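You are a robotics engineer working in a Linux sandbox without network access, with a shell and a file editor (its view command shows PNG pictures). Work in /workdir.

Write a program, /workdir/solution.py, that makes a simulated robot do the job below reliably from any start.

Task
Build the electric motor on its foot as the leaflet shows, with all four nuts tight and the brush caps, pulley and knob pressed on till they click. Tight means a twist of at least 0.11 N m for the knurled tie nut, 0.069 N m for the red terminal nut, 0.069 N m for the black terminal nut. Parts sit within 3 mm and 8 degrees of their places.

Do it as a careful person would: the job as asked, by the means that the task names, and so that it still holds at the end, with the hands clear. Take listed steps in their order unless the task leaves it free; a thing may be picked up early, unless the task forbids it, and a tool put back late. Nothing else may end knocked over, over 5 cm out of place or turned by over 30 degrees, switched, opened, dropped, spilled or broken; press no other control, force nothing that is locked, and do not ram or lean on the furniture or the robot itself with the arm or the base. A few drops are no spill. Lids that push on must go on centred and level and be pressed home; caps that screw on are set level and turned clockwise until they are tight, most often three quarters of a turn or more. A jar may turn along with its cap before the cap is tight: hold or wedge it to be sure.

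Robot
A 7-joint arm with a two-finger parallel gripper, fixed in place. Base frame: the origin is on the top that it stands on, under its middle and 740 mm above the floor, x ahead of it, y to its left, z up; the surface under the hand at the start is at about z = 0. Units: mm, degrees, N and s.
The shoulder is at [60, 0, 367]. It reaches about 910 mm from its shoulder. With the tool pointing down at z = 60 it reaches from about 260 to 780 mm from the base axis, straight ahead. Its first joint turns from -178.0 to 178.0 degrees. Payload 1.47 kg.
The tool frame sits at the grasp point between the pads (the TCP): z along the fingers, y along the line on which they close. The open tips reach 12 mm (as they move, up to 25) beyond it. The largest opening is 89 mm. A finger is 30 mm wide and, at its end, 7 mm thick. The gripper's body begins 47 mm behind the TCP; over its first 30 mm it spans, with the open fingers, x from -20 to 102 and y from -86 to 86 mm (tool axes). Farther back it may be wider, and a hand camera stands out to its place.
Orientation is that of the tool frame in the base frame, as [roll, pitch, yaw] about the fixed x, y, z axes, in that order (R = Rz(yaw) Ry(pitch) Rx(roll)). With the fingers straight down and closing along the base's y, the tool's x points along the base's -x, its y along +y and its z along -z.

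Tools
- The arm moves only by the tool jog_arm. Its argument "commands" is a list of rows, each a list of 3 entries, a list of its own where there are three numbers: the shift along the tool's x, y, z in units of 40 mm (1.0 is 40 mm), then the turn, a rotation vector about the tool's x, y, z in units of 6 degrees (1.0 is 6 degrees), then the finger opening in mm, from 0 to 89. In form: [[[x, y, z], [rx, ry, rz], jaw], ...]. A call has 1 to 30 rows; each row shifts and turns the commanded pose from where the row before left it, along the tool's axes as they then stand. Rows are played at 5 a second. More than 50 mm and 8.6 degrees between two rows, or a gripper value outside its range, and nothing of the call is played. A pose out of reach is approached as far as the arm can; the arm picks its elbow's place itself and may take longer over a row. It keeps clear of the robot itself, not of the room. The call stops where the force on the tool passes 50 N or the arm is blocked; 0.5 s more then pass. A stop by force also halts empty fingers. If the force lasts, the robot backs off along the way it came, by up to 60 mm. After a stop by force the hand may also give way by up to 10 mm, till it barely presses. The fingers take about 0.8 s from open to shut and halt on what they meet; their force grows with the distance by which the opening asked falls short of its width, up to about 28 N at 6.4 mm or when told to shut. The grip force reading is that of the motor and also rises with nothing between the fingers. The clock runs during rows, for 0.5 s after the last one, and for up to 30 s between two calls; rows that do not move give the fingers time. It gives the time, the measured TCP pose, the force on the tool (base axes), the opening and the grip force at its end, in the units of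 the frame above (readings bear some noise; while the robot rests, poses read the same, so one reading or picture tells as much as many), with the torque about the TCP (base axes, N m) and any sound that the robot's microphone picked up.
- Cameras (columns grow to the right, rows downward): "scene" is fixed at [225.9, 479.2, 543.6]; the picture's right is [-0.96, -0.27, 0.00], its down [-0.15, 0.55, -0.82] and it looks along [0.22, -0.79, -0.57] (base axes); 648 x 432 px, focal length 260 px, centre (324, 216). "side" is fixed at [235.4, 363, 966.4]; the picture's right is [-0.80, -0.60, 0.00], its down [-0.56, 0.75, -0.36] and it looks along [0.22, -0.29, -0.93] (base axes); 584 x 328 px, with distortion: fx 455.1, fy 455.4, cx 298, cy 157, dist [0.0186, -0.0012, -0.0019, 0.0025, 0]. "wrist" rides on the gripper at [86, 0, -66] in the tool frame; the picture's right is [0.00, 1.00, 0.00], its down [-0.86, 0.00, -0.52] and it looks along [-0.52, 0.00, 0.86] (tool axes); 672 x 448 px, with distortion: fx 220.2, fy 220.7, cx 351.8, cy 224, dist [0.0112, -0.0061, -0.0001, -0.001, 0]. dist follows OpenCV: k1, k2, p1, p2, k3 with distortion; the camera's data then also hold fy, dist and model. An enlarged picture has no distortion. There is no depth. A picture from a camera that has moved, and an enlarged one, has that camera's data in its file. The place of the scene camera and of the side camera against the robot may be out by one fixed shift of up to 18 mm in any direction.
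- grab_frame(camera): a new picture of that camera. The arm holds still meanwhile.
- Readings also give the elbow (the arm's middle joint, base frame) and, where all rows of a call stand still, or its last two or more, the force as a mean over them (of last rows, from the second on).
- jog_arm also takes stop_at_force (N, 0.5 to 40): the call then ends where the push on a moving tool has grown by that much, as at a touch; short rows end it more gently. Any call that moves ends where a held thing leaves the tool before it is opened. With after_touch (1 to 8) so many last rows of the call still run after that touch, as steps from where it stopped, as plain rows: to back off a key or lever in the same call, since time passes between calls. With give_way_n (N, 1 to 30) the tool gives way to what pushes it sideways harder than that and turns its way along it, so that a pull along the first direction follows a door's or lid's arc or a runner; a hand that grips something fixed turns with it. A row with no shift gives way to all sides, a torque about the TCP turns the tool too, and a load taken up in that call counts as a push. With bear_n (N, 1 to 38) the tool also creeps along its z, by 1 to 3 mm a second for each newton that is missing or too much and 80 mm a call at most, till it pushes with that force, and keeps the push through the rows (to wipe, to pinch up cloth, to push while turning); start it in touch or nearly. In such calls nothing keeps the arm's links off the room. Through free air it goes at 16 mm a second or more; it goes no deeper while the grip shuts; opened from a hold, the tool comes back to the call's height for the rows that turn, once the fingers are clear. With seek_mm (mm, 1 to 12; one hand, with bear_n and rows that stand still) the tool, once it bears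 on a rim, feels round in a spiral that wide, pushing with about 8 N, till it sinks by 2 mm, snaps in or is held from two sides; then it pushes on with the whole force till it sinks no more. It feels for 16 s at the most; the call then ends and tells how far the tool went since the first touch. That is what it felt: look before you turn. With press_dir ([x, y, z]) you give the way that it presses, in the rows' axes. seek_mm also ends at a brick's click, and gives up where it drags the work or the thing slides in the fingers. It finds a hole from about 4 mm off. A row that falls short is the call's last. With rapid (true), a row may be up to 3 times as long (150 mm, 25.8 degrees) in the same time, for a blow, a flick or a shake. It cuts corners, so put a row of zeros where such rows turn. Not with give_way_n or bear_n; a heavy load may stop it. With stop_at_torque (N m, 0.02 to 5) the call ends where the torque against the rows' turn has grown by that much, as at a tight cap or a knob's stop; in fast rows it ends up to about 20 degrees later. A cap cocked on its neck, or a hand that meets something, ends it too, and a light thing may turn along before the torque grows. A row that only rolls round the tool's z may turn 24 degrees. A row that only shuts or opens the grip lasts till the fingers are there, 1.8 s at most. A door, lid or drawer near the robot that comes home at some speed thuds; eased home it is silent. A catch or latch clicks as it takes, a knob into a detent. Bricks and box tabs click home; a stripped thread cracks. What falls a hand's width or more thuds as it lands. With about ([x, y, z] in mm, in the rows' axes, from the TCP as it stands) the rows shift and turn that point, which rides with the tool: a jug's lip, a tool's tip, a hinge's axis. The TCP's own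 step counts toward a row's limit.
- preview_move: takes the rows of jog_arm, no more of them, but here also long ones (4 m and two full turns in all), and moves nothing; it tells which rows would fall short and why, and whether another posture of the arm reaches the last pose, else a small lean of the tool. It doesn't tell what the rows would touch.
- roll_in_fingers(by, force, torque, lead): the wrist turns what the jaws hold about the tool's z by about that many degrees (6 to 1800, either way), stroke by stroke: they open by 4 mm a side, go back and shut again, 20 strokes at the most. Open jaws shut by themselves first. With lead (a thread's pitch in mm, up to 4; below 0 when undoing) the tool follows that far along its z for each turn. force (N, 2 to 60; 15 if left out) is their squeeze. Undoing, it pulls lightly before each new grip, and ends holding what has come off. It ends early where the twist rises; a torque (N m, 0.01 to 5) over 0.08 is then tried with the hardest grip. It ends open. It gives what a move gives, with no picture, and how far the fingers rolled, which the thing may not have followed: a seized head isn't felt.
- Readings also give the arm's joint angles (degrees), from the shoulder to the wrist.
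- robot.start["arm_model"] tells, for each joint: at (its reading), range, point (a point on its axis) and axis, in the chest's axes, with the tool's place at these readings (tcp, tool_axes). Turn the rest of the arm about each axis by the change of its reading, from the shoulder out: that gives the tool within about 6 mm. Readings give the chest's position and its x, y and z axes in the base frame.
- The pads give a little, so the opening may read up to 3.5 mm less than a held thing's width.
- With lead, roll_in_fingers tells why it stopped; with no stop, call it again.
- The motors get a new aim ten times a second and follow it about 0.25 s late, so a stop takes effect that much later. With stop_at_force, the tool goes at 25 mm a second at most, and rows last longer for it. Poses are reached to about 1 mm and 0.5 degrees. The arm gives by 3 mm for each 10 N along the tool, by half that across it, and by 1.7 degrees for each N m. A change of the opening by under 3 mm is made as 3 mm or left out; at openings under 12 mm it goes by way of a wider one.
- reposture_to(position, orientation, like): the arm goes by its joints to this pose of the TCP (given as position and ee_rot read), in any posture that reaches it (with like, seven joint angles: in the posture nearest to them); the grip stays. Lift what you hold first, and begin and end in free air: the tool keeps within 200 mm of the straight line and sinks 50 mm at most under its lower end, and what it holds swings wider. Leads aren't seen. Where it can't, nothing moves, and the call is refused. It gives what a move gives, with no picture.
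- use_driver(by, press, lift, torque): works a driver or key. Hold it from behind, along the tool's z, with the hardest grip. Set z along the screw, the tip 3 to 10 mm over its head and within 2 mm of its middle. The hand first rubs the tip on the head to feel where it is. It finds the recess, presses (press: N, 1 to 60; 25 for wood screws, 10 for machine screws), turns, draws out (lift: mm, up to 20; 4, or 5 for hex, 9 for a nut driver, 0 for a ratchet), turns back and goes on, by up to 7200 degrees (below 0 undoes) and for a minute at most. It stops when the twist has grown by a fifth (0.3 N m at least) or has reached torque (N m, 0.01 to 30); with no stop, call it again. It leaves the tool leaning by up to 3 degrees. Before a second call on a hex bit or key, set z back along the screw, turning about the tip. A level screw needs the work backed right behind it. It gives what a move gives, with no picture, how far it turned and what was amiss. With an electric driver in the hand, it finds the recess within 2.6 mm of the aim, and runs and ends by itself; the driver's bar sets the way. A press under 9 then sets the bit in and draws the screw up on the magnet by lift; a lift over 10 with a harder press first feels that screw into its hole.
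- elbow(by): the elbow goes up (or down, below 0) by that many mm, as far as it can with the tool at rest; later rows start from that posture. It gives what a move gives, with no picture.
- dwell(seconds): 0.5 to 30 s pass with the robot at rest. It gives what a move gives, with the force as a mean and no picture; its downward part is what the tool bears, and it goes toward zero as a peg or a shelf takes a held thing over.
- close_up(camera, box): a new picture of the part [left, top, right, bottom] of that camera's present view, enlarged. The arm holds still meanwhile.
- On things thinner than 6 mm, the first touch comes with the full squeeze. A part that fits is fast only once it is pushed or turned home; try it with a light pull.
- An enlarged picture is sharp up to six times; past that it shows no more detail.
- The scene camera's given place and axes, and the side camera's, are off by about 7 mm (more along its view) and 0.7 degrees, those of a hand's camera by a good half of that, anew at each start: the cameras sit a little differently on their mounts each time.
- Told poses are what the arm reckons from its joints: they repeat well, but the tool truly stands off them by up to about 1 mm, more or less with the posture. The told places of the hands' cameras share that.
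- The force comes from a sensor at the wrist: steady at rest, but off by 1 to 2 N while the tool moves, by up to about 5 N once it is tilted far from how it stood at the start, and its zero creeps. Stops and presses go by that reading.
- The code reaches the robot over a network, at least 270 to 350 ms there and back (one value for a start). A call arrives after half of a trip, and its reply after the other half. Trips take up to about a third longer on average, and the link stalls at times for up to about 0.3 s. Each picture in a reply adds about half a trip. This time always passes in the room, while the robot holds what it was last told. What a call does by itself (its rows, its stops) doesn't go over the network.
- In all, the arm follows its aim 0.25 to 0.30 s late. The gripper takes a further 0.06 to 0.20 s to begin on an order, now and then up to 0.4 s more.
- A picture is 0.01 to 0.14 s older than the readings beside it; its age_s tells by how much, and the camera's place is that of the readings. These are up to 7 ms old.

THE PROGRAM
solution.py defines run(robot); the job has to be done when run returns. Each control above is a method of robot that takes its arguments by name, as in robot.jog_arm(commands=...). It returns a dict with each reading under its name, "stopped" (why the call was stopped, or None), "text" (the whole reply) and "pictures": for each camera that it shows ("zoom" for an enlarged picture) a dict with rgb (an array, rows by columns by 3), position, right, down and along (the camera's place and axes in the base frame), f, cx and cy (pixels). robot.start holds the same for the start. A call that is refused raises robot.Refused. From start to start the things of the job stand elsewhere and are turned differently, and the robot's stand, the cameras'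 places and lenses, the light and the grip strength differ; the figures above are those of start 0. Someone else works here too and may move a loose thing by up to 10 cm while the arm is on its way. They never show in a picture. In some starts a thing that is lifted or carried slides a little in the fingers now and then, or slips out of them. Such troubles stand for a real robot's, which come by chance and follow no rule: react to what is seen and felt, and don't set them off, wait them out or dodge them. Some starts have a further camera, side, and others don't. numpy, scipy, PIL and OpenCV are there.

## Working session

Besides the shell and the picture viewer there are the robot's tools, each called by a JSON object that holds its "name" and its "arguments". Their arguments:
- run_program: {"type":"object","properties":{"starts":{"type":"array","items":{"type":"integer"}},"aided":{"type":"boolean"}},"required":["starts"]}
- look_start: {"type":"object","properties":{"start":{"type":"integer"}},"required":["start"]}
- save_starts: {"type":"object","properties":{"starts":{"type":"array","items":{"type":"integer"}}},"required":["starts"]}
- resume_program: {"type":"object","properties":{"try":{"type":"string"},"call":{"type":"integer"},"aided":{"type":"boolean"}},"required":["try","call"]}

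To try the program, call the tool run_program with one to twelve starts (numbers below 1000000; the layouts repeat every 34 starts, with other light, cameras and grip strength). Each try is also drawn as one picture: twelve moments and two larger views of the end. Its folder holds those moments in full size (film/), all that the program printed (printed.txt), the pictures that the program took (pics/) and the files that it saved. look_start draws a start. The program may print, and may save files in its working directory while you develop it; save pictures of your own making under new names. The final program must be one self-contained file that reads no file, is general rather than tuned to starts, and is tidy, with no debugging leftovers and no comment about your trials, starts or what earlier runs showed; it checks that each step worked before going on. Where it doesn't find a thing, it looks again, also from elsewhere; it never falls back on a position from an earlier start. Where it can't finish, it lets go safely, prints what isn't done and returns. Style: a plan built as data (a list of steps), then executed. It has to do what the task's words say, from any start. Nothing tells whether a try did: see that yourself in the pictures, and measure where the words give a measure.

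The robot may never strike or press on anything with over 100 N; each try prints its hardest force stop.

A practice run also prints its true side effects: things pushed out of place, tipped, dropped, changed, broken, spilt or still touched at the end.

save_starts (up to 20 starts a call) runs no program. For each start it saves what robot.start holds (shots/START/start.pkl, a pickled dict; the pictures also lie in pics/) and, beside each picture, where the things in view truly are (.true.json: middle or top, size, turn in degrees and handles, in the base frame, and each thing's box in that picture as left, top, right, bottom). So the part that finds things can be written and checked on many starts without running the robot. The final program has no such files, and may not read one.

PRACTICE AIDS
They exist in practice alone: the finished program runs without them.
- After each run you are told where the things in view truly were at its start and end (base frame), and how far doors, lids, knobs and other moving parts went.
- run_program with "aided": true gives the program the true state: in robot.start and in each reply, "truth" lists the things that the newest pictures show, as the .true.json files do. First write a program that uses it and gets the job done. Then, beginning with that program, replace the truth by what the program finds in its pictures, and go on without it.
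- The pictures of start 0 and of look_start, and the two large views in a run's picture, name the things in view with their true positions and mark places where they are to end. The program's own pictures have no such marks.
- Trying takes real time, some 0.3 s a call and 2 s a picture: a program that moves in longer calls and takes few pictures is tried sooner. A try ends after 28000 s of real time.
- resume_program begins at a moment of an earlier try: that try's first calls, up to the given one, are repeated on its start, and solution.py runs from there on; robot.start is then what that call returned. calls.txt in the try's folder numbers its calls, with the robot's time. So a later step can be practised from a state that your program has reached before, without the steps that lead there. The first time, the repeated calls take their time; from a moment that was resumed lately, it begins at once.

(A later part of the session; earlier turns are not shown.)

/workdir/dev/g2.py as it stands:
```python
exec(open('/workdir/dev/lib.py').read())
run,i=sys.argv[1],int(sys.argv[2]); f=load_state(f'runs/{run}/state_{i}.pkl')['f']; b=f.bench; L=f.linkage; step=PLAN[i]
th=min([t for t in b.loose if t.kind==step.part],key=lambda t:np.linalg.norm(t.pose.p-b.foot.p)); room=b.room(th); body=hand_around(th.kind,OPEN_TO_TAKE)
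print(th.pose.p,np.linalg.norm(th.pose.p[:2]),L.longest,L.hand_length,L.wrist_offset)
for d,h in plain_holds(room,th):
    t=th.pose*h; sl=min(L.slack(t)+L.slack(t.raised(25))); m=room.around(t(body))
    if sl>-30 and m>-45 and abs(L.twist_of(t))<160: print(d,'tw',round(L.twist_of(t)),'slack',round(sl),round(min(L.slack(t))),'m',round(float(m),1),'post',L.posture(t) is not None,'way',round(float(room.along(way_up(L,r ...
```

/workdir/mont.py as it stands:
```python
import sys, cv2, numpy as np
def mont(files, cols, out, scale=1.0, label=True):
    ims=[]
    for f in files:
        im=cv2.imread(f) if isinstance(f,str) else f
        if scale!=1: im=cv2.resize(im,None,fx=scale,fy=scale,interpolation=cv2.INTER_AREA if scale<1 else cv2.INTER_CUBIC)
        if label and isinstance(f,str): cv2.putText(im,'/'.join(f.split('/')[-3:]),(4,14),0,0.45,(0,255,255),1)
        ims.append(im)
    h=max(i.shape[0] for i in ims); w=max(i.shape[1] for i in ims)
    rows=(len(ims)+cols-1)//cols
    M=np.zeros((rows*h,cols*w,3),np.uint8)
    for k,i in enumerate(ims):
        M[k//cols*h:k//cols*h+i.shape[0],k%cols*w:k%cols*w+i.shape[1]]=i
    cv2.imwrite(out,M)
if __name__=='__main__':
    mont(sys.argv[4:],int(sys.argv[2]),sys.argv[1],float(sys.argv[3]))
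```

{"name": "run_program", "arguments": {"starts": [83,84,85,86,87,88,89,90]}}

```text
start 83: the program ran to its end; ended at 2178 s after 874 calls; force stops 0; side effects: none; picture: runs/033_start83/film.png
truly, at the start (base frame, mm): steel spacer middle [519.0, 154.0, 6.0], turned -49.0 degrees; brass spacer middle [389.0, 115.0, 8.0], turned 84.0 degrees; steel spacer middle [87.0, 285.0, 6.0], turned -104.0 degrees; brass spacer middle [373.0, 150.0, 8.0], turned 149.0 degrees; field core middle [309.0, 317.0, 9.0], turned -76.0 degrees; field coil middle [227.0, 186.0, 22.0], turned 102.0 degrees; motor armature middle [333.0, 207.0, 43.0], turned -122.0 degrees; brush plate middle [658.0, 382.0, 15.0], turned -9.0 degrees; carbon brush middle [320.0, 419.0, 16.0], turned -4.0 degrees; carbon brush middle [358.0, 416.0, 16.0], turned -4.0 degrees; copper switch wheel middle [475.0, 412.0, 6.0], turned -38.0 degrees; knurled tie nut middle [409.0, 200.0, 5.0], turned -168.0 degrees; knurled tie nut middle [462.0, 194.0, 5.0], turned -117.0 degrees; brush cap middle [499.0, 98.0, 8.0], turned -31.0 degrees; brush cap middle [664.0, 307.0, 8.0], turned -160.0 degrees; teal motor pulley middle [415.0, 404.0, 7.0], turned -151.0 degrees
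truly, at the end (base frame, mm): steel spacer middle [458.0, 297.0, 20.0], turned -30.0 degrees; brass spacer middle [542.0, 297.0, 52.0], turned 103.0 degrees; steel spacer middle [542.0, 297.0, 20.0], turned -154.0 degrees; brass spacer middle [458.0, 297.0, 52.0], turned 99.0 degrees; field core middle [500.0, 310.0, 35.0], turned 0.0 degrees; field coil middle [500.0, 338.0, 36.0], turned -180.0 degrees; motor armature middle [500.0, 297.0, 59.0], turned -132.0 degrees; brush plate middle [500.0, 297.0, 65.0], turned -180.0 degrees; copper switch wheel middle [548.0, 245.0, 23.0], turned -109.0 degrees; knurled tie nut middle [542.0, 297.0, 68.0], turned 168.0 degrees; knurled tie nut middle [458.0, 297.0, 68.0], turned 178.0 degrees; brush cap middle [500.0, 284.0, 75.0], turned 39.0 degrees; brush cap middle [500.0, 310.0, 75.0], turned -59.0 degrees; teal motor pulley middle [500.0, 297.0, 99.0], turned -143.0 degrees; cream switch knob middle [548.0, 245.0, 36.0], turned -124.0 degrees; red terminal nut middle [442.0, 245.0, 25.0], turned 35.0 degrees
The motor is built.

start 84: the program ran to its end; ended at 2165 s after 865 calls; force stops 0; side effects: none; picture: runs/033_start84/film.png
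truly, at the start (base frame, mm): steel spacer middle [598.0, 429.0, 6.0], turned 176.0 degrees; brass spacer middle [549.0, 488.0, 8.0], turned 95.0 degrees; steel spacer middle [379.0, 150.0, 6.0], turned 115.0 degrees; brass spacer middle [586.0, 322.0, 8.0], turned -145.0 degrees; field core middle [334.0, 325.0, 9.0], turned -10.0 degrees; field coil middle [519.0, 411.0, 22.0], turned 108.0 degrees; motor armature middle [850.0, 231.0, 43.0], turned -116.0 degrees; brush plate middle [379.0, 7.0, 15.0], turned -106.0 degrees; carbon brush middle [665.0, 213.0, 16.0], turned -138.0 degrees; carbon brush middle [636.0, 187.0, 16.0], turned -138.0 degrees; copper switch wheel middle [513.0, 43.0, 6.0], turned -12.0 degrees; knurled tie nut middle [201.0, 222.0, 5.0], turned -132.0 degrees; knurled tie nut middle [563.0, 271.0, 5.0], turned -45.0 degrees; brush cap middle [230.0, 23.0, 8.0], turned 81.0 degrees; brush cap middle [301.0, 56.0, 8.0], turned -101.0 degrees; teal motor pulley middle [640.0, 120.0, 7.0], turned 142.0 degrees
truly, at the end (base frame, mm): steel spacer middle [464.0, 114.0, 20.0], turned 156.0 degrees; brass spacer middle [463.0, 114.0, 52.0], turned 66.0 degrees; steel spacer middle [523.0, 173.0, 20.0], turned 155.0 degrees; brass spacer middle [523.0, 173.0, 52.0], turned -155.0 degrees; field core middle [502.0, 134.0, 35.0], turned -135.0 degrees; field coil middle [522.0, 114.0, 36.0], turned 45.0 degrees; motor armature middle [493.0, 143.0, 59.0], turned -86.0 degrees; brush plate middle [493.0, 143.0, 65.0], turned -135.0 degrees; copper switch wheel middle [422.0, 146.0, 23.0], turned 48.0 degrees; knurled tie nut middle [463.0, 114.0, 68.0], turned -176.0 degrees; knurled tie nut middle [523.0, 173.0, 68.0], turned -63.0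 degrees; brush cap middle [484.0, 152.0, 75.0], turned 32.0 degrees; brush cap middle [502.0, 134.0, 74.0], turned -151.0 degrees; teal motor pulley middle [493.0, 143.0, 99.0], turned 142.0 degrees; cream switch knob middle [422.0, 146.0, 36.0], turned -173.0 degrees; red terminal nut middle [497.0, 221.0, 25.0], turned -81.0 degrees
The motor is built.

start 85: the program ran to its end; ended at 2272 s after 916 calls; force stops 0; side effects: none; picture: runs/033_start85/film.png
truly, at the start (base frame, mm): steel spacer middle [539.0, 413.0, 6.0], turned -66.0 degrees; brass spacer middle [642.0, 115.0, 8.0], turned 91.0 degrees; steel spacer middle [490.0, 31.0, 6.0], turned -16.0 degrees; brass spacer middle [666.0, 387.0, 8.0], turned -157.0 degrees; field core middle [631.0, 244.0, 9.0], turned -158.0 degrees; field coil middle [521.0, 279.0, 22.0], turned 132.0 degrees; motor armature middle [796.0, 285.0, 43.0], turned 142.0 degrees; brush plate middle [321.0, 43.0, 15.0], turned -109.0 degrees; copper switch wheel middle [195.0, 32.0, 6.0], turned 66.0 degrees; knurled tie nut middle [393.0, -92.0, 5.0], turned -83.0 degrees; knurled tie nut middle [548.0, 23.0, 5.0], turned -180.0 degrees; brush cap middle [383.0, 355.0, 8.0], turned 109.0 degrees; brush cap middle [467.0, -28.0, 8.0], turned 40.0 degrees; teal motor pulley middle [380.0, -172.0, 7.0], turned 31.0 degrees; cream switch knob middle [468.0, 243.0, 7.0], turned -167.0 degrees; red terminal nut middle [226.0, -25.0, 6.0], turned -173.0 degrees
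truly, at the end (base frame, mm): steel spacer middle [463.0, 114.0, 20.0], turned -82.0 degrees; brass spacer middle [523.0, 173.0, 52.0], turned 101.0 degrees; steel spacer middle [523.0, 173.0, 20.0], turned 84.0 degrees; brass spacer middle [463.0, 114.0, 52.0], turned -177.0 degrees; field core middle [502.0, 135.0, 35.0], turned -135.0 degrees; field coil middle [522.0, 115.0, 36.0], turned 45.0 degrees; motor armature middle [493.0, 144.0, 59.0], turned 139.0 degrees; brush plate middle [493.0, 144.0, 65.0], turned 45.0 degrees; copper switch wheel middle [422.0, 146.0, 23.0], turned 57.0 degrees; knurled tie nut middle [463.0, 114.0, 68.0], turned -67.0 degrees; knurled tie nut middle [523.0, 173.0, 68.0], turned -171.0 degrees; brush cap middle [484.0, 153.0, 74.0], turned 19.0 degrees; brush cap middle [502.0, 135.0, 74.0], turned 11.0 degrees; teal motor pulley middle [493.0, 144.0, 99.0], turned 71.0 degrees; cream switch knob middle [422.0, 146.0, 36.0], turned -98.0 degrees; red terminal nut middle [497.0, 221.0, 25.0], turned -36.0 degrees
The steel spacer: it is not where it was.
The motor is built.

start 86: the program ran to its end; ended at 2239 s after 919 calls; force stops 0; side effects: none; picture: runs/033_start86/film.png
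truly, at the start (base frame, mm): steel spacer middle [426.0, 388.0, 6.0], turned -178.0 degrees; brass spacer middle [296.0, 436.0, 8.0], turned 43.0 degrees; steel spacer middle [269.0, 169.0, 6.0], turned 62.0 degrees; brass spacer middle [528.0, 137.0, 8.0], turned 38.0 degrees; field core middle [285.0, 283.0, 9.0], turned 85.0 degrees; field coil middle [372.0, 349.0, 22.0], turned 83.0 degrees; motor armature middle [184.0, 267.0, 43.0], turned 22.0 degrees; brush plate middle [652.0, 391.0, 15.0], turned 16.0 degrees; copper switch wheel middle [645.0, 232.0, 6.0], turned 170.0 degrees; knurled tie nut middle [593.0, 68.0, 5.0], turned 95.0 degrees; knurled tie nut middle [484.0, 135.0, 5.0], turned -103.0 degrees; brush cap middle [774.0, 243.0, 8.0], turned -120.0 degrees; brush cap middle [531.0, 92.0, 8.0], turned -117.0 degrees; teal motor pulley middle [701.0, 189.0, 7.0], turned 20.0 degrees; cream switch knob middle [136.0, 480.0, 7.0], turned 83.0 degrees; red terminal nut middle [701.0, 315.0, 6.0], turned -97.0 degrees
truly, at the end (base frame, mm): steel spacer middle [458.0, 297.0, 20.0], turned 153.0 degrees; brass spacer middle [543.0, 297.0, 52.0], turned -16.0 degrees; steel spacer middle [542.0, 296.0, 20.0], turned 52.0 degrees; brass spacer middle [459.0, 297.0, 52.0], turned -12.0 degrees; field core middle [501.0, 310.0, 35.0], turned 0.0 degrees; field coil middle [500.0, 338.0, 36.0], turned 180.0 degrees; motor armature middle [500.0, 297.0, 59.0], turned -5.0 degrees; brush plate middle [500.0, 297.0, 65.0], turned 0.0 degrees; copper switch wheel middle [549.0, 245.0, 23.0], turned 120.0 degrees; knurled tie nut middle [542.0, 297.0, 68.0], turned 103.0 degrees; knurled tie nut middle [458.0, 297.0, 68.0], turned -93.0 degrees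; brush cap middle [500.0, 284.0, 75.0], turned -51.0 degrees; brush cap middle [500.0, 310.0, 75.0], turned -47.0 degrees; teal motor pulley middle [500.0, 297.0, 99.0], turned 28.0 degrees; cream switch knob middle [548.0, 245.0, 36.0], turned 23.0 degrees; red terminal nut middle [442.0, 245.0, 25.0], turned -42.0 degrees
The steel spacer: it is not where it was.
The brush cap: it does not go on.
The motor is built.

start 87: the program ran to its end; ended at 2310 s after 988 calls; force stops 0; side effects: none; picture: runs/033_start87/film.png
truly, at the start (base frame, mm): steel spacer middle [347.0, 408.0, 6.0], turned -141.0 degrees; brass spacer middle [347.0, 171.0, 8.0], turned 115.0 degrees; steel spacer middle [484.0, 216.0, 6.0], turned 59.0 degrees; brass spacer middle [241.0, 352.0, 8.0], turned 150.0 degrees; field core middle [99.0, 274.0, 9.0], turned 101.0 degrees; field coil middle [277.0, 215.0, 22.0], turned -137.0 degrees; motor armature middle [404.0, 317.0, 43.0], turned -103.0 degrees; brush plate middle [614.0, 428.0, 15.0], turned 6.0 degrees; copper switch wheel middle [660.0, 262.0, 6.0], turned -22.0 degrees; knurled tie nut middle [572.0, 175.0, 5.0], turned 116.0 degrees; knurled tie nut middle [599.0, 236.0, 5.0], turned 115.0 degrees; brush cap middle [506.0, 392.0, 8.0], turned 47.0 degrees; brush cap middle [719.0, 435.0, 8.0], turned -89.0 degrees; teal motor pulley middle [729.0, 328.0, 7.0], turned 40.0 degrees; cream switch knob middle [399.0, 231.0, 7.0], turned -36.0 degrees; red terminal nut middle [786.0, 273.0, 6.0], turned -165.0 degrees
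truly, at the end (base frame, mm): steel spacer middle [542.0, 297.0, 20.0], turned -162.0 degrees; brass spacer middle [459.0, 297.0, 52.0], turned 125.0 degrees; steel spacer middle [458.0, 297.0, 20.0], turned 52.0 degrees; brass spacer middle [542.0, 296.0, 52.0], turned 159.0 degrees; field core middle [500.0, 309.0, 35.0], turned 0.0 degrees; field coil middle [500.0, 338.0, 36.0], turned -180.0 degrees; motor armature middle [500.0, 297.0, 59.0], turned -113.0 degrees; brush plate middle [500.0, 297.0, 65.0], turned 0.0 degrees; copper switch wheel middle [548.0, 245.0, 23.0], turned -72.0 degrees; knurled tie nut middle [542.0, 297.0, 68.0], turned 111.0 degrees; knurled tie nut middle [458.0, 297.0, 68.0], turned 140.0 degrees; brush cap middle [500.0, 310.0, 74.0], turned 63.0 degrees; brush cap middle [500.0, 284.0, 74.0], turned -30.0 degrees; teal motor pulley middle [500.0, 297.0, 99.0], turned 40.0 degrees; cream switch knob middle [548.0, 245.0, 36.0], turned 35.0 degrees; red terminal nut middle [442.0, 245.0, 25.0], turned -147.0 degrees
The steel spacer: the arm was held up on its way.
The steel spacer: it slipped out of the fingers.
The brush cap: the fingers did not close on it.
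The red nut: the arm was held up on its way.
The motor is built.

start 88: the program ran to its end; ended at 1112 s after 612 calls; force stops 0; side effects: none; picture: runs/033_start88/film.png
truly, at the start (base frame, mm): steel spacer middle [3.0, 475.0, 6.0], turned 75.0 degrees; brass spacer middle [200.0, 167.0, 8.0], turned -76.0 degrees; steel spacer middle [314.0, 223.0, 6.0], turned -33.0 degrees; brass spacer middle [454.0, 171.0, 8.0], turned 57.0 degrees; field core middle [224.0, 307.0, 9.0], turned -160.0 degrees; field coil middle [60.0, 253.0, 22.0], turned -100.0 degrees; motor armature middle [340.0, 419.0, 18.0], turned -2.0 degrees; brush plate middle [544.0, 228.0, 15.0], turned 37.0 degrees; carbon brush middle [157.0, 408.0, 16.0], turned -10.0 degrees; carbon brush middle [194.0, 402.0, 16.0], turned -10.0 degrees; copper switch wheel middle [314.0, 423.0, 6.0], turned 86.0 degrees; knurled tie nut middle [429.0, 76.0, 5.0], turned 160.0 degrees; knurled tie nut middle [538.0, 50.0, 5.0], turned -166.0 degrees; brush cap middle [650.0, 377.0, 8.0], turned 35.0 degrees; brush cap middle [651.0, 435.0, 8.0], turned -26.0 degrees; teal motor pulley middle [323.0, 160.0, 7.0], turned -171.0 degrees
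truly, at the end (base frame, mm): steel spacer middle [443.0, 297.0, 20.0], turned -10.0 degrees; brass spacer middle [442.0, 297.0, 52.0], turned -56.0 degrees; steel spacer middle [359.0, 297.0, 20.0], turned -26.0 degrees; brass spacer middle [358.0, 297.0, 52.0], turned 77.0 degrees; field core middle [401.0, 310.0, 35.0], turned 0.0 degrees; field coil middle [60.0, 253.0, 22.0], turned -100.0 degrees; motor armature middle [340.0, 419.0, 18.0], turned -2.0 degrees; brush plate middle [544.0, 228.0, 15.0], turned 37.0 degrees; carbon brush middle [157.0, 408.0, 16.0], turned -10.0 degrees; carbon brush middle [194.0, 402.0, 16.0], turned -10.0 degrees; copper switch wheel middle [314.0, 423.0, 6.0], turned 86.0 degrees; knurled tie nut middle [429.0, 76.0, 5.0], turned 160.0 degrees; knurled tie nut middle [538.0, 50.0, 5.0], turned -166.0 degrees; brush cap middle [650.0, 377.0, 8.0], turned 35.0 degrees; brush cap middle [651.0, 435.0, 8.0], turned -26.0 degrees; teal motor pulley middle [323.0, 160.0, 7.0], turned -171.0 degrees
The steel spacer: the arm was held up on its way.
The steel spacer: there is no room to take it.
The field core: the arm was held up on its way.
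The field coil: there is no room to take it.
The field coil: there is no room to take it.
The field coil: there is no room to take it.
The field coil: there is no room to take it.
The field coil: there is no room to take it.
The field coil: there is no room to take it.
The field coil: there is no room to take it.
The field coil: there is no room to take it.
Stopped, as the field coil could not be fitted. Not done: field coil, armature, brush plate, tie nut, tie nut, carbon brush, carbon brush, brush cap, brush cap, pulley, black nut, red nut, switch wheel, switch knob.

start 89: the program ran to its end; ended at 2204 s after 885 calls; force stops 0; side effects: none; picture: runs/033_start89/film.png
truly, at the start (base frame, mm): steel spacer middle [567.0, 83.0, 6.0], turned -136.0 degrees; brass spacer middle [431.0, 179.0, 8.0], turned 149.0 degrees; steel spacer middle [304.0, 274.0, 6.0], turned -93.0 degrees; brass spacer middle [546.0, 419.0, 8.0], turned -78.0 degrees; field core middle [322.0, 174.0, 9.0], turned -98.0 degrees; field coil middle [284.0, 355.0, 22.0], turned -91.0 degrees; motor armature middle [344.0, 52.0, 43.0], turned 8.0 degrees; brush plate middle [669.0, 287.0, 15.0], turned 22.0 degrees; copper switch wheel middle [498.0, 440.0, 6.0], turned 169.0 degrees; knurled tie nut middle [617.0, 438.0, 5.0], turned -173.0 degrees; knurled tie nut middle [688.0, 376.0, 5.0], turned 170.0 degrees; brush cap middle [423.0, 217.0, 8.0], turned 146.0 degrees; brush cap middle [513.0, 211.0, 8.0], turned 30.0 degrees; teal motor pulley middle [496.0, 157.0, 7.0], turned -32.0 degrees; cream switch knob middle [477.0, 100.0, 7.0], turned 53.0 degrees; red terminal nut middle [582.0, 150.0, 6.0], turned 72.0 degrees
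truly, at the end (base frame, mm): steel spacer middle [492.0, 297.0, 20.0], turned -116.0 degrees; brass spacer middle [408.0, 297.0, 52.0], turned 108.0 degrees; steel spacer middle [408.0, 297.0, 20.0], turned -103.0 degrees; brass spacer middle [492.0, 296.0, 52.0], turned -93.0 degrees; field core middle [450.0, 310.0, 35.0], turned 0.0 degrees; field coil middle [450.0, 338.0, 36.0], turned -1.0 degrees; motor armature middle [450.0, 297.0, 59.0], turned 38.0 degrees; brush plate middle [450.0, 296.0, 65.0], turned 0.0 degrees; copper switch wheel middle [498.0, 245.0, 23.0], turned 99.0 degrees; knurled tie nut middle [408.0, 297.0, 68.0], turned 175.0 degrees; knurled tie nut middle [492.0, 297.0, 68.0], turned 155.0 degrees; brush cap middle [450.0, 309.0, 74.0], turned 147.0 degrees; brush cap middle [450.0, 283.0, 74.0], turned 21.0 degrees; teal motor pulley middle [450.0, 297.0, 99.0], turned -13.0 degrees; cream switch knob middle [498.0, 245.0, 36.0], turned 63.0 degrees; red terminal nut middle [392.0, 245.0, 25.0], turned 98.0 degrees
The motor is built.

start 90: the program ran to its end; ended at 2266 s after 910 calls; force stops 0; side effects: none; picture: runs/033_start90/film.png
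truly, at the start (base frame, mm): steel spacer middle [321.0, 426.0, 6.0], turned 24.0 degrees; brass spacer middle [354.0, 377.0, 8.0], turned 19.0 degrees; steel spacer middle [345.0, 344.0, 6.0], turned 175.0 degrees; brass spacer middle [383.0, 205.0, 8.0], turned 126.0 degrees; field core middle [389.0, 106.0, 9.0], turned 95.0 degrees; field coil middle [226.0, 102.0, 22.0], turned -35.0 degrees; motor armature middle [258.0, 194.0, 43.0], turned -12.0 degrees; brush plate middle [553.0, 393.0, 15.0], turned -12.0 degrees; carbon brush middle [272.0, 300.0, 16.0], turned -28.0 degrees; copper switch wheel middle [740.0, 462.0, 6.0], turned 134.0 degrees; knurled tie nut middle [718.0, 292.0, 5.0], turned 85.0 degrees; knurled tie nut middle [406.0, 435.0, 5.0], turned -47.0 degrees; brush cap middle [275.0, 345.0, 8.0], turned 5.0 degrees; brush cap middle [692.0, 438.0, 8.0], turned 34.0 degrees; teal motor pulley middle [605.0, 63.0, 7.0], turned -132.0 degrees; cream switch knob middle [226.0, 436.0, 7.0], turned 134.0 degrees
truly, at the end (base frame, mm): steel spacer middle [492.0, 297.0, 20.0], turned 15.0 degrees; brass spacer middle [492.0, 297.0, 52.0], turned -70.0 degrees; steel spacer middle [408.0, 297.0, 20.0], turned -174.0 degrees; brass spacer middle [408.0, 297.0, 52.0], turned 96.0 degrees; field core middle [450.0, 310.0, 35.0], turned 0.0 degrees; field coil middle [450.0, 338.0, 36.0], turned 0.0 degrees; motor armature middle [450.0, 297.0, 59.0], turned -12.0 degrees; brush plate middle [450.0, 297.0, 65.0], turned 180.0 degrees; copper switch wheel middle [498.0, 245.0, 23.0], turned 144.0 degrees; knurled tie nut middle [492.0, 297.0, 68.0], turned 83.0 degrees; knurled tie nut middle [408.0, 297.0, 68.0], turned -62.0 degrees; brush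 cap middle [451.0, 310.0, 75.0], turned 24.0 degrees; brush cap middle [450.0, 284.0, 75.0], turned 95.0 degrees; teal motor pulley middle [450.0, 297.0, 99.0], turned -102.0 degrees; cream switch knob middle [498.0, 245.0, 36.0], turned 114.0 degrees; red terminal nut middle [392.0, 245.0, 25.0], turned 152.0 degrees
The steel spacer: it is not where it was.
The motor is built.
```

```bash
cd /workdir && for s in 86 87 88; do echo == $s; grep -E "TROUBLE|EXAMINE|SLIDE|grip none|PARK" runs/033_start$s/trace.txt | cut -c1-200 | head -14; done; grep -A24 "STEP 12" runs/033_start86/trace.txt | cut -c1-180; cat dev/r1.py
```

```text
== 86
#98 t147 TROUBLE it is not where it was in pick set_part carry_out [-74.  90.  62.] 27.6 None
#128 t198   EXAMINE steel spacer True o004 views 3 clarity 0.74 at [-162.89  106.95    0.  ] lean 0.0 was [-162.22  107.08    0.  ] 0.0 paint 0.84
#575 t1358 TROUBLE it does not go on in thread insert set_part [ -3. -19. 101.] 14.4 stopped in row 4: the force on the tool changed by as much as was asked; the commanded pose now lies on the row's l
== 87
#106 t173 TROUBLE the arm was held up on its way in go swing travel [   2. -200.   71.] 5.1 stopped in row 26: the held thing left the tool; the commanded pose is now the measured one
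#136 t222   EXAMINE steel spacer True o005 views 3 clarity 0.67 at [  -0.83 -227.57    0.  ] lean 0.0 was [  -1.04 -227.42    0.  ] 0.0 paint 0.73
#153 t259 TROUBLE it slipped out of the fingers in mind_hold thread insert [-42.  -0.  54.] 5.1 stopped in row 23: the held thing left the tool; the commanded pose is now the measured one
#167 t284   EXAMINE steel spacer True o011 views 3 clarity 0.79 at [-41.81  -0.07  13.57] lean 0.0 was [-41.84   0.21  14.  ] 0.0 paint 0.36
#265 t476   gauge carry field coil o030 rise -5.5 clarity 0.53 SLIDE
#543 t1250 TROUBLE the fingers did not close on it in close_on pick set_part [ 6. 95. 29.] 6.1 None
#573 t1301   EXAMINE brush cap True o062 views 3 clarity 0.82 at [-65.16 134.43   0.  ] lean 0.0 was [-65.4  134.88   0.  ] 0.0 paint 0.86
#800 t1836 TROUBLE the arm was held up on its way in go travel carry [283. -24. 155.] 10.9 stopped in row 6: the held thing left the tool; the commanded pose is now the measured one
#830 t1881   EXAMINE red nut True o087 views 3 clarity 0.66 at [287.51 -23.33   0.  ] lean 0.0 was [287.65 -23.51   0.  ] 0.0 paint 0.71
== 88
#126 t226 TROUBLE the arm was held up on its way in swing travel carry [-156.  147.  160.] 6.1 the held thing left the tool; the commanded pose is now the measured one
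#156 t278   EXAMINE steel spacer True o009 views 3 clarity 0.34 at [-85.57  10.9    6.82] lean 90.0 was [-85.53  11.73   6.82] 90.0 paint 0.69
#156 t278   grip none steel spacer [-86.  11.   7.]
#156 t278 TROUBLE there is no room to take it in set_part carry_out g [-86.   5.  68.] 40.0 None
#186 t330   EXAMINE steel spacer False o012 views 3 clarity 0.12 at [-171.61  156.64    0.  ] lean 0.0 was [-171.61  156.64    0.  ] 0.0 paint 0.97
#214 t379   EXAMINE steel spacer False o015 views 3 clarity 0.11 at [-165.51  159.32    6.82] lean 90.0 was [-165.51  159.32    6.82] 90.0 paint 0.96
#242 t427   EXAMINE steel spacer True o018 views 3 clarity 0.54 at [-177.61  159.33    6.82] lean 90.0 was [-175.26  161.64    6.82] 90.0 paint 0.92
#242 t427   grip steel spacer at [-178.  159.    7.] tilt 90 lean 30 world 60 twist 61 margin 6 touch 5.0 PARK [-320.  160.    6.] tilt 0 fall 6.22
#274 t489   EXAMINE steel spacer True o024 views 3 clarity 0.67 at [-318.9   160.14    0.  ] lean 0.0 was [-320.  160.    0.] 0.0 paint 0.88
#306 t559 TROUBLE the arm was held up on its way in swing travel carry [-154.   26.  122.] 44.1 the held thing left the tool; the commanded pose is now the measured one
#336 t610   EXAMINE field core True o033 views 3 clarity 0.72 at [-163.94   27.      0.  ] lean 0.0 was [-163.67   26.87    0.  ] 0.0 paint 0.88
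#398 t739   grip none field coil [-339.  -44.    0.]
#398 t739 TROUBLE there is no room to take it in set_part carry_out g [ 41.  -1. 107.] 20.0 None
#428 t788   EXAMINE field coil True o048 views 3 clarity 0.81 at [-339.76  -44.04    0.  ] lean 0.0 was [-339.29  -44.06    0.  ] 0.0 paint 0.94
#524 t1238 STEP 12 brush cap sounds 
#524 t1238   grip brush cap at [  31. -205.    0.] tilt 0 lean 0 world 0 twist -1 margin 12 touch 12.0
#528 t1246   fit pick o056 sup 0.94 n 99 d [-0.47 -0.01  0.  ] [0. 0. 0.]
#532 t1253   fit pick o057 sup 0.99 n 83 d [-0.12 -0.05  0.  ] [0. 0. 0.]
#537 t1260   gauge carry brush cap o058 rise 0.5 clarity 0.81 
#540 t1269    play {'stop_at_force': 4} part [ 0.09 13.21 66.9 ] F [-0.1  0.9  0.3] gap 14.4 stopped in row 19: the force 
#543 t1272   gauge check brush cap o059 rise 0.0 clarity 0.67 
#548 t1283    play {'stop_at_force': 4} part [  3.03  20.41 108.  ] F [0.3 0.8 0.5] gap 0.0 stopped in row 8: the force  ['heard: snap']
#551 t1286   gauge check brush cap o060 rise 1.0 clarity 0.75 
#551 t1286 STEP 13 brush cap sounds ['heard: snap']
#551 t1286   grip brush cap at [274. -53.   0.] tilt 0 lean 20 world 20 twist 1 margin 12 touch 9.5
#555 t1293   fit pick o061 sup 0.85 n 91 d [-0.77 -0.29  0.  ] [0. 0. 0.]
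#561 t1303   fit pick o062 sup 0.93 n 80 d [-0.29 -0.07  0.  ] [0. 0. 0.]
#566 t1311   gauge carry brush cap o063 rise 0.0 clarity 0.84 
#569 t1319    play {'stop_at_force': 4} part [  0.68 -12.73  74.32] F [-0.1  1.1  2. ] gap 14.4 stopped in row 13: the force 
#570 t1336    play {'bear_n': 4, 'seek_mm': 2} part [ -2.38 -12.44  72.  ] F [-0.27  0.01  4.19] gap 14.4 None 
#571 t1338    play {'stop_at_force': 4} part [ -2.48 -12.24  70.9 ] F [ 1.3 -0.1  1. ] gap 14.4 stopped in row 4: the force  
#572 t1346    play {'bear_n': 4, 'seek_mm': 3} part [ -0.21 -15.61  70.68] F [0.6  0.02 4.27] gap 14.4 stopped in row 3: it sank an 
#573 t1348    play {'stop_at_force': 4} part [  0.79 -15.16  70.67] F [-0.9  2.   1. ] gap 14.4 stopped in row 4: the force  
#574 t1357    play {'bear_n': 4, 'seek_mm': 4} part [ -2.34 -13.62  70.44] F [-0.81  2.23  4.12] gap 14.4 stopped in row 3: it sank an 
#575 t1358    play {'stop_at_force': 4} part [ -2.55 -13.12  70.44] F [0.4 0.9 0.6] gap 14.4 stopped in row 4: the force  
#575 t1358 TROUBLE it does not go on in thread insert set_part [ -3. -19. 101.] 14.4 stopped in row 4: the force on the tool changed by as much as was asked; the commanded pose now
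#582 t1368   gauge carry brush cap o064 rise 0.0 clarity 0.84 
#584 t1375    play {'stop_at_force': 4} part [  0.78 -12.59  74.39] F [0.  1.3 1.4] gap 14.4 stopped in row 15: the force 
#585 t1385    play {'bear_n': 4, 'seek_mm': 2} part [ -0.76 -13.91  66.76] F [-0.13  0.87  4.08] gap 14.4 stopped in row 3: it sank an 
exec(open('/workdir/dev/lib.py').read())
ims=[]
for a in sys.argv[1:]:
    run,i=a.split(':'); f=load_state(f'runs/{run}/state_{i}.pkl')['f']; b=f.bench
    R=b.room().levels[-1]
    im=cv2.applyColorMap(np.uint8(np.sqrt(np.minimum(R,300)/300)*255),cv2.COLORMAP_INFERNO).transpose(1,0,2)[::-1].copy()
    for t in b.loose:
        u=b.foot.inside(t.middle); cv2.putText(im,t.kind[:9],(int(u[0]+640)+8,int(520-u[1])),0,.45,(255,255,255),1)
    u=b.foot.inside([0,0,0]); cv2.circle(im,(int(u[0]+640),int(520-u[1])),60,(0,255,0),1); cv2.putText(im,a,(150,130),0,.8,(0,255,0),2)
    ims.append(im[100:-140,100:-140])
while len(ims)%2: ims.append(0*ims[0])
cv2.imwrite('v/r.png',cv2.resize(np.vstack([np.hstack(ims[i:i+2]) for i in range(0,len(ims),2)]),None,fx=.7,fy=.7,interpolation=cv2.INTER_AREA))
```

```bash
cd /workdir && grep -A1 -E "^#10[3-6] " runs/033_start87/calls_full.txt | cut -c1-420; grep -A8 "STEP 0" runs/033_start87/trace.txt | cut -c1-160; python3 dev/g2.py 033_start88 5 | head -30; python3 mont.py v/a.png 3 0.6 runs/033_start88/o/00[789]* runs/033_start88/o/01[0-2]* runs/033_start88/o/01[678]*
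```

```text
#103 close_up {'camera': 'wrist', 'box': [302.64, 247.7, 414.64, 322.37]}
#104 jog_arm {'commands': 3, 'stop_at_force': 15}
   time: 164.7 | position: [482.5, 200.9, 40.8] | ee_rot: [-179.7, -54.0, 87.7] | contact_force: [-0.2, 0.6, 0.1] | ft_torque: [-0.08, -0.02, -0.03] | finger_gap: 14.1 | gripper_force: 22.0 | joint angles: [5.1, 40.8, 1.4, 124.1, 86.6, 52.5, -161.0] | elbow: [289.9, 22.0, 555.0] | joints allow a turn about the tool's z of: [330.0, -10.0]
#105 jog_arm {'commands': 6}
   time: 167.2 | position: [482.5, 201.1, 161.7] | ee_rot: [-179.7, -54.0, 87.6] | contact_force: [-0.1, 0.5, -0.1] | ft_torque: [-0.05, 0.0, -0.01] | finger_gap: 14.1 | gripper_force: 21.9 | joint angles: [5.5, 19.7, 0.6, 132.6, 77.8, 54.8, -145.6] | elbow: [207.9, 15.1, 625.0] | joints allow a turn about the tool's z of: [320.0, -30.0]
#106 jog_arm {'commands': 30}
   time: 173.6 | position: [501.8, 96.3, 71.2] | ee_rot: [165.7, -11.3, 61.0] | contact_force: [-0.1, -0.1, 0.2] | ft_torque: [0.0, 0.0, 0.01] | finger_gap: 5.1 | gripper_force: 0.0 | joint angles: [17.8, 27.3, 5.7, 138.8, 62.5, -7.8, -100.4] | elbow: [230.0, 60.0, 604.1] | joints allow a turn about the tool's z of: [290.0, -200.0] | stopped in row 26: the held thing left the tool; the commanded pose is now the measu
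#94 t125 STEP 0 steel spacer sounds 
#94 t125   grip steel spacer at [-16. -81.   0.] tilt 0 lean 54 world 54 twist 62 margin 3 touch 4.75
#98 t154   fit pick o001 sup 0.44 n 115 d [-0.4  -0.57  0.  ] [0. 0. 0.]
#103 t162   fit pick o002 sup 0.56 n 106 d [-0.57  0.15  0.  ] [0. 0. 0.]
#106 t173    play {} part [   3.92 -211.6    40.24] F [-0.1 -0.1  0.2] gap 5.1 stopped in row 26: the held  
#106 t173 TROUBLE the arm was held up on its way in go swing travel [   2. -200.   71.] 5.1 stopped in row 26: the held thing left the tool; the commanded pose 
#124 t200 stock missing [] low []
#136 t222   EXAMINE steel spacer True o005 views 3 clarity 0.67 at [  -0.83 -227.57    0.  ] lean 0.0 was [  -1.04 -227.42    0.  ] 0.0 paint 0.73
#136 t222   grip steel spacer at [  -1. -228.    0.] tilt 0 lean 0 world 0 twist 1 margin 12 touch 10.0
[ 61.02 253.18   0.  ] 260.428634371024 648.7677507949556 246.8066700010672 76.01764204913621
0.0 tw -100 slack 47 52 m -13.1 post True way -14.3
0.0 tw 80 slack 47 52 m -13.1 post True way -14.3
2.0 tw -99 slack 46 51 m -13.1 post True way -14.3
2.0 tw 78 slack 49 54 m -13.1 post True way -14.0
2.0 tw -102 slack 49 54 m -13.1 post True way -14.0
2.0 tw 81 slack 46 51 m -13.1 post True way -14.3
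5.0 tw -101 slack 56 61 m -14.4 post True way -14.5
5.0 tw 80 slack 42 45 m -14.4 post True way -14.5
5.0 tw -100 slack 42 45 m -14.4 post True way -14.5
5.0 tw 79 slack 56 61 m -14.4 post True way -14.5
10.0 tw -101 slack 67 68 m -14.0 post True way -14.4
10.0 tw 80 slack 37 37 m -14.0 post True way -14.4
10.0 tw -100 slack 37 37 m -14.0 post True way -14.4
10.0 tw 79 slack 67 68 m -14.0 post True way -14.4
14.0 tw -101 slack 74 74 m -14.0 post True way -14.4
14.0 tw 80 slack 32 32 m -14.0 post True way -14.4
14.0 tw -100 slack 32 32 m -14.0 post True way -14.4
14.0 tw 79 slack 74 74 m -14.0 post True way -14.4
18.0 tw -101 slack 82 82 m -14.1 post True way -14.4
18.0 tw 80 slack 28 28 m -14.1 post True way -14.4
18.0 tw -100 slack 28 28 m -14.1 post True way -14.4
18.0 tw 79 slack 82 82 m -14.1 post True way -14.4
22.5 tw -102 slack 90 90 m -14.4 post True way -14.4
22.5 tw 81 slack 24 24 m -14.5 post False way -14.4
22.5 tw -99 slack 24 24 m -14.5 post True way -14.4
22.5 tw 78 slack 90 90 m -14.4 post True way -14.4
27.0 tw -103 slack 99 99 m -14.1 post True way -14.4
27.0 tw 82 slack 23 23 m -14.1 post False way -14.4
27.5 tw -103 slack 101 101 m -14.1 post True way -14.4
```

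View /workdir/v/a.png

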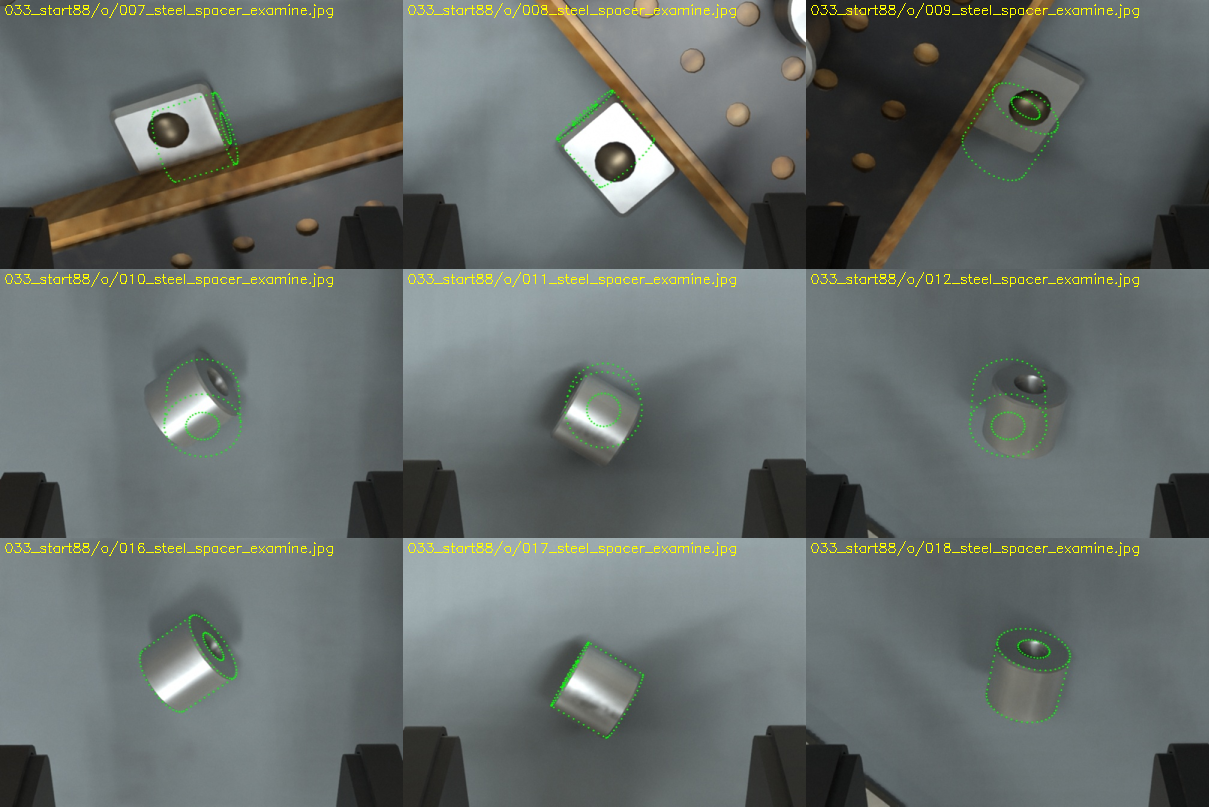

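```bash
cd /workdir && ls -d runs/*start20 runs/*start54; for r in runs/*start20 runs/*start54; do grep -h "grip field coil" $r/trace.txt 2>/dev/null; done; python3 mont.py v/a.png 3 0.66 runs/033_start88/o/04[678]* runs/033_start88/film/*1[01]*.png 2>&1 | tail -1; ls runs/033_start88/film
```

```text
runs/010_start20
runs/024_start54
00_0s.png
01_35s.png
02_71s.png
03_105s.png
04_177s.png
05_264s.png
06_367s.png
07_508s.png
08_700s.png
09_820s.png
10_959s.png
11_1112s.png
```

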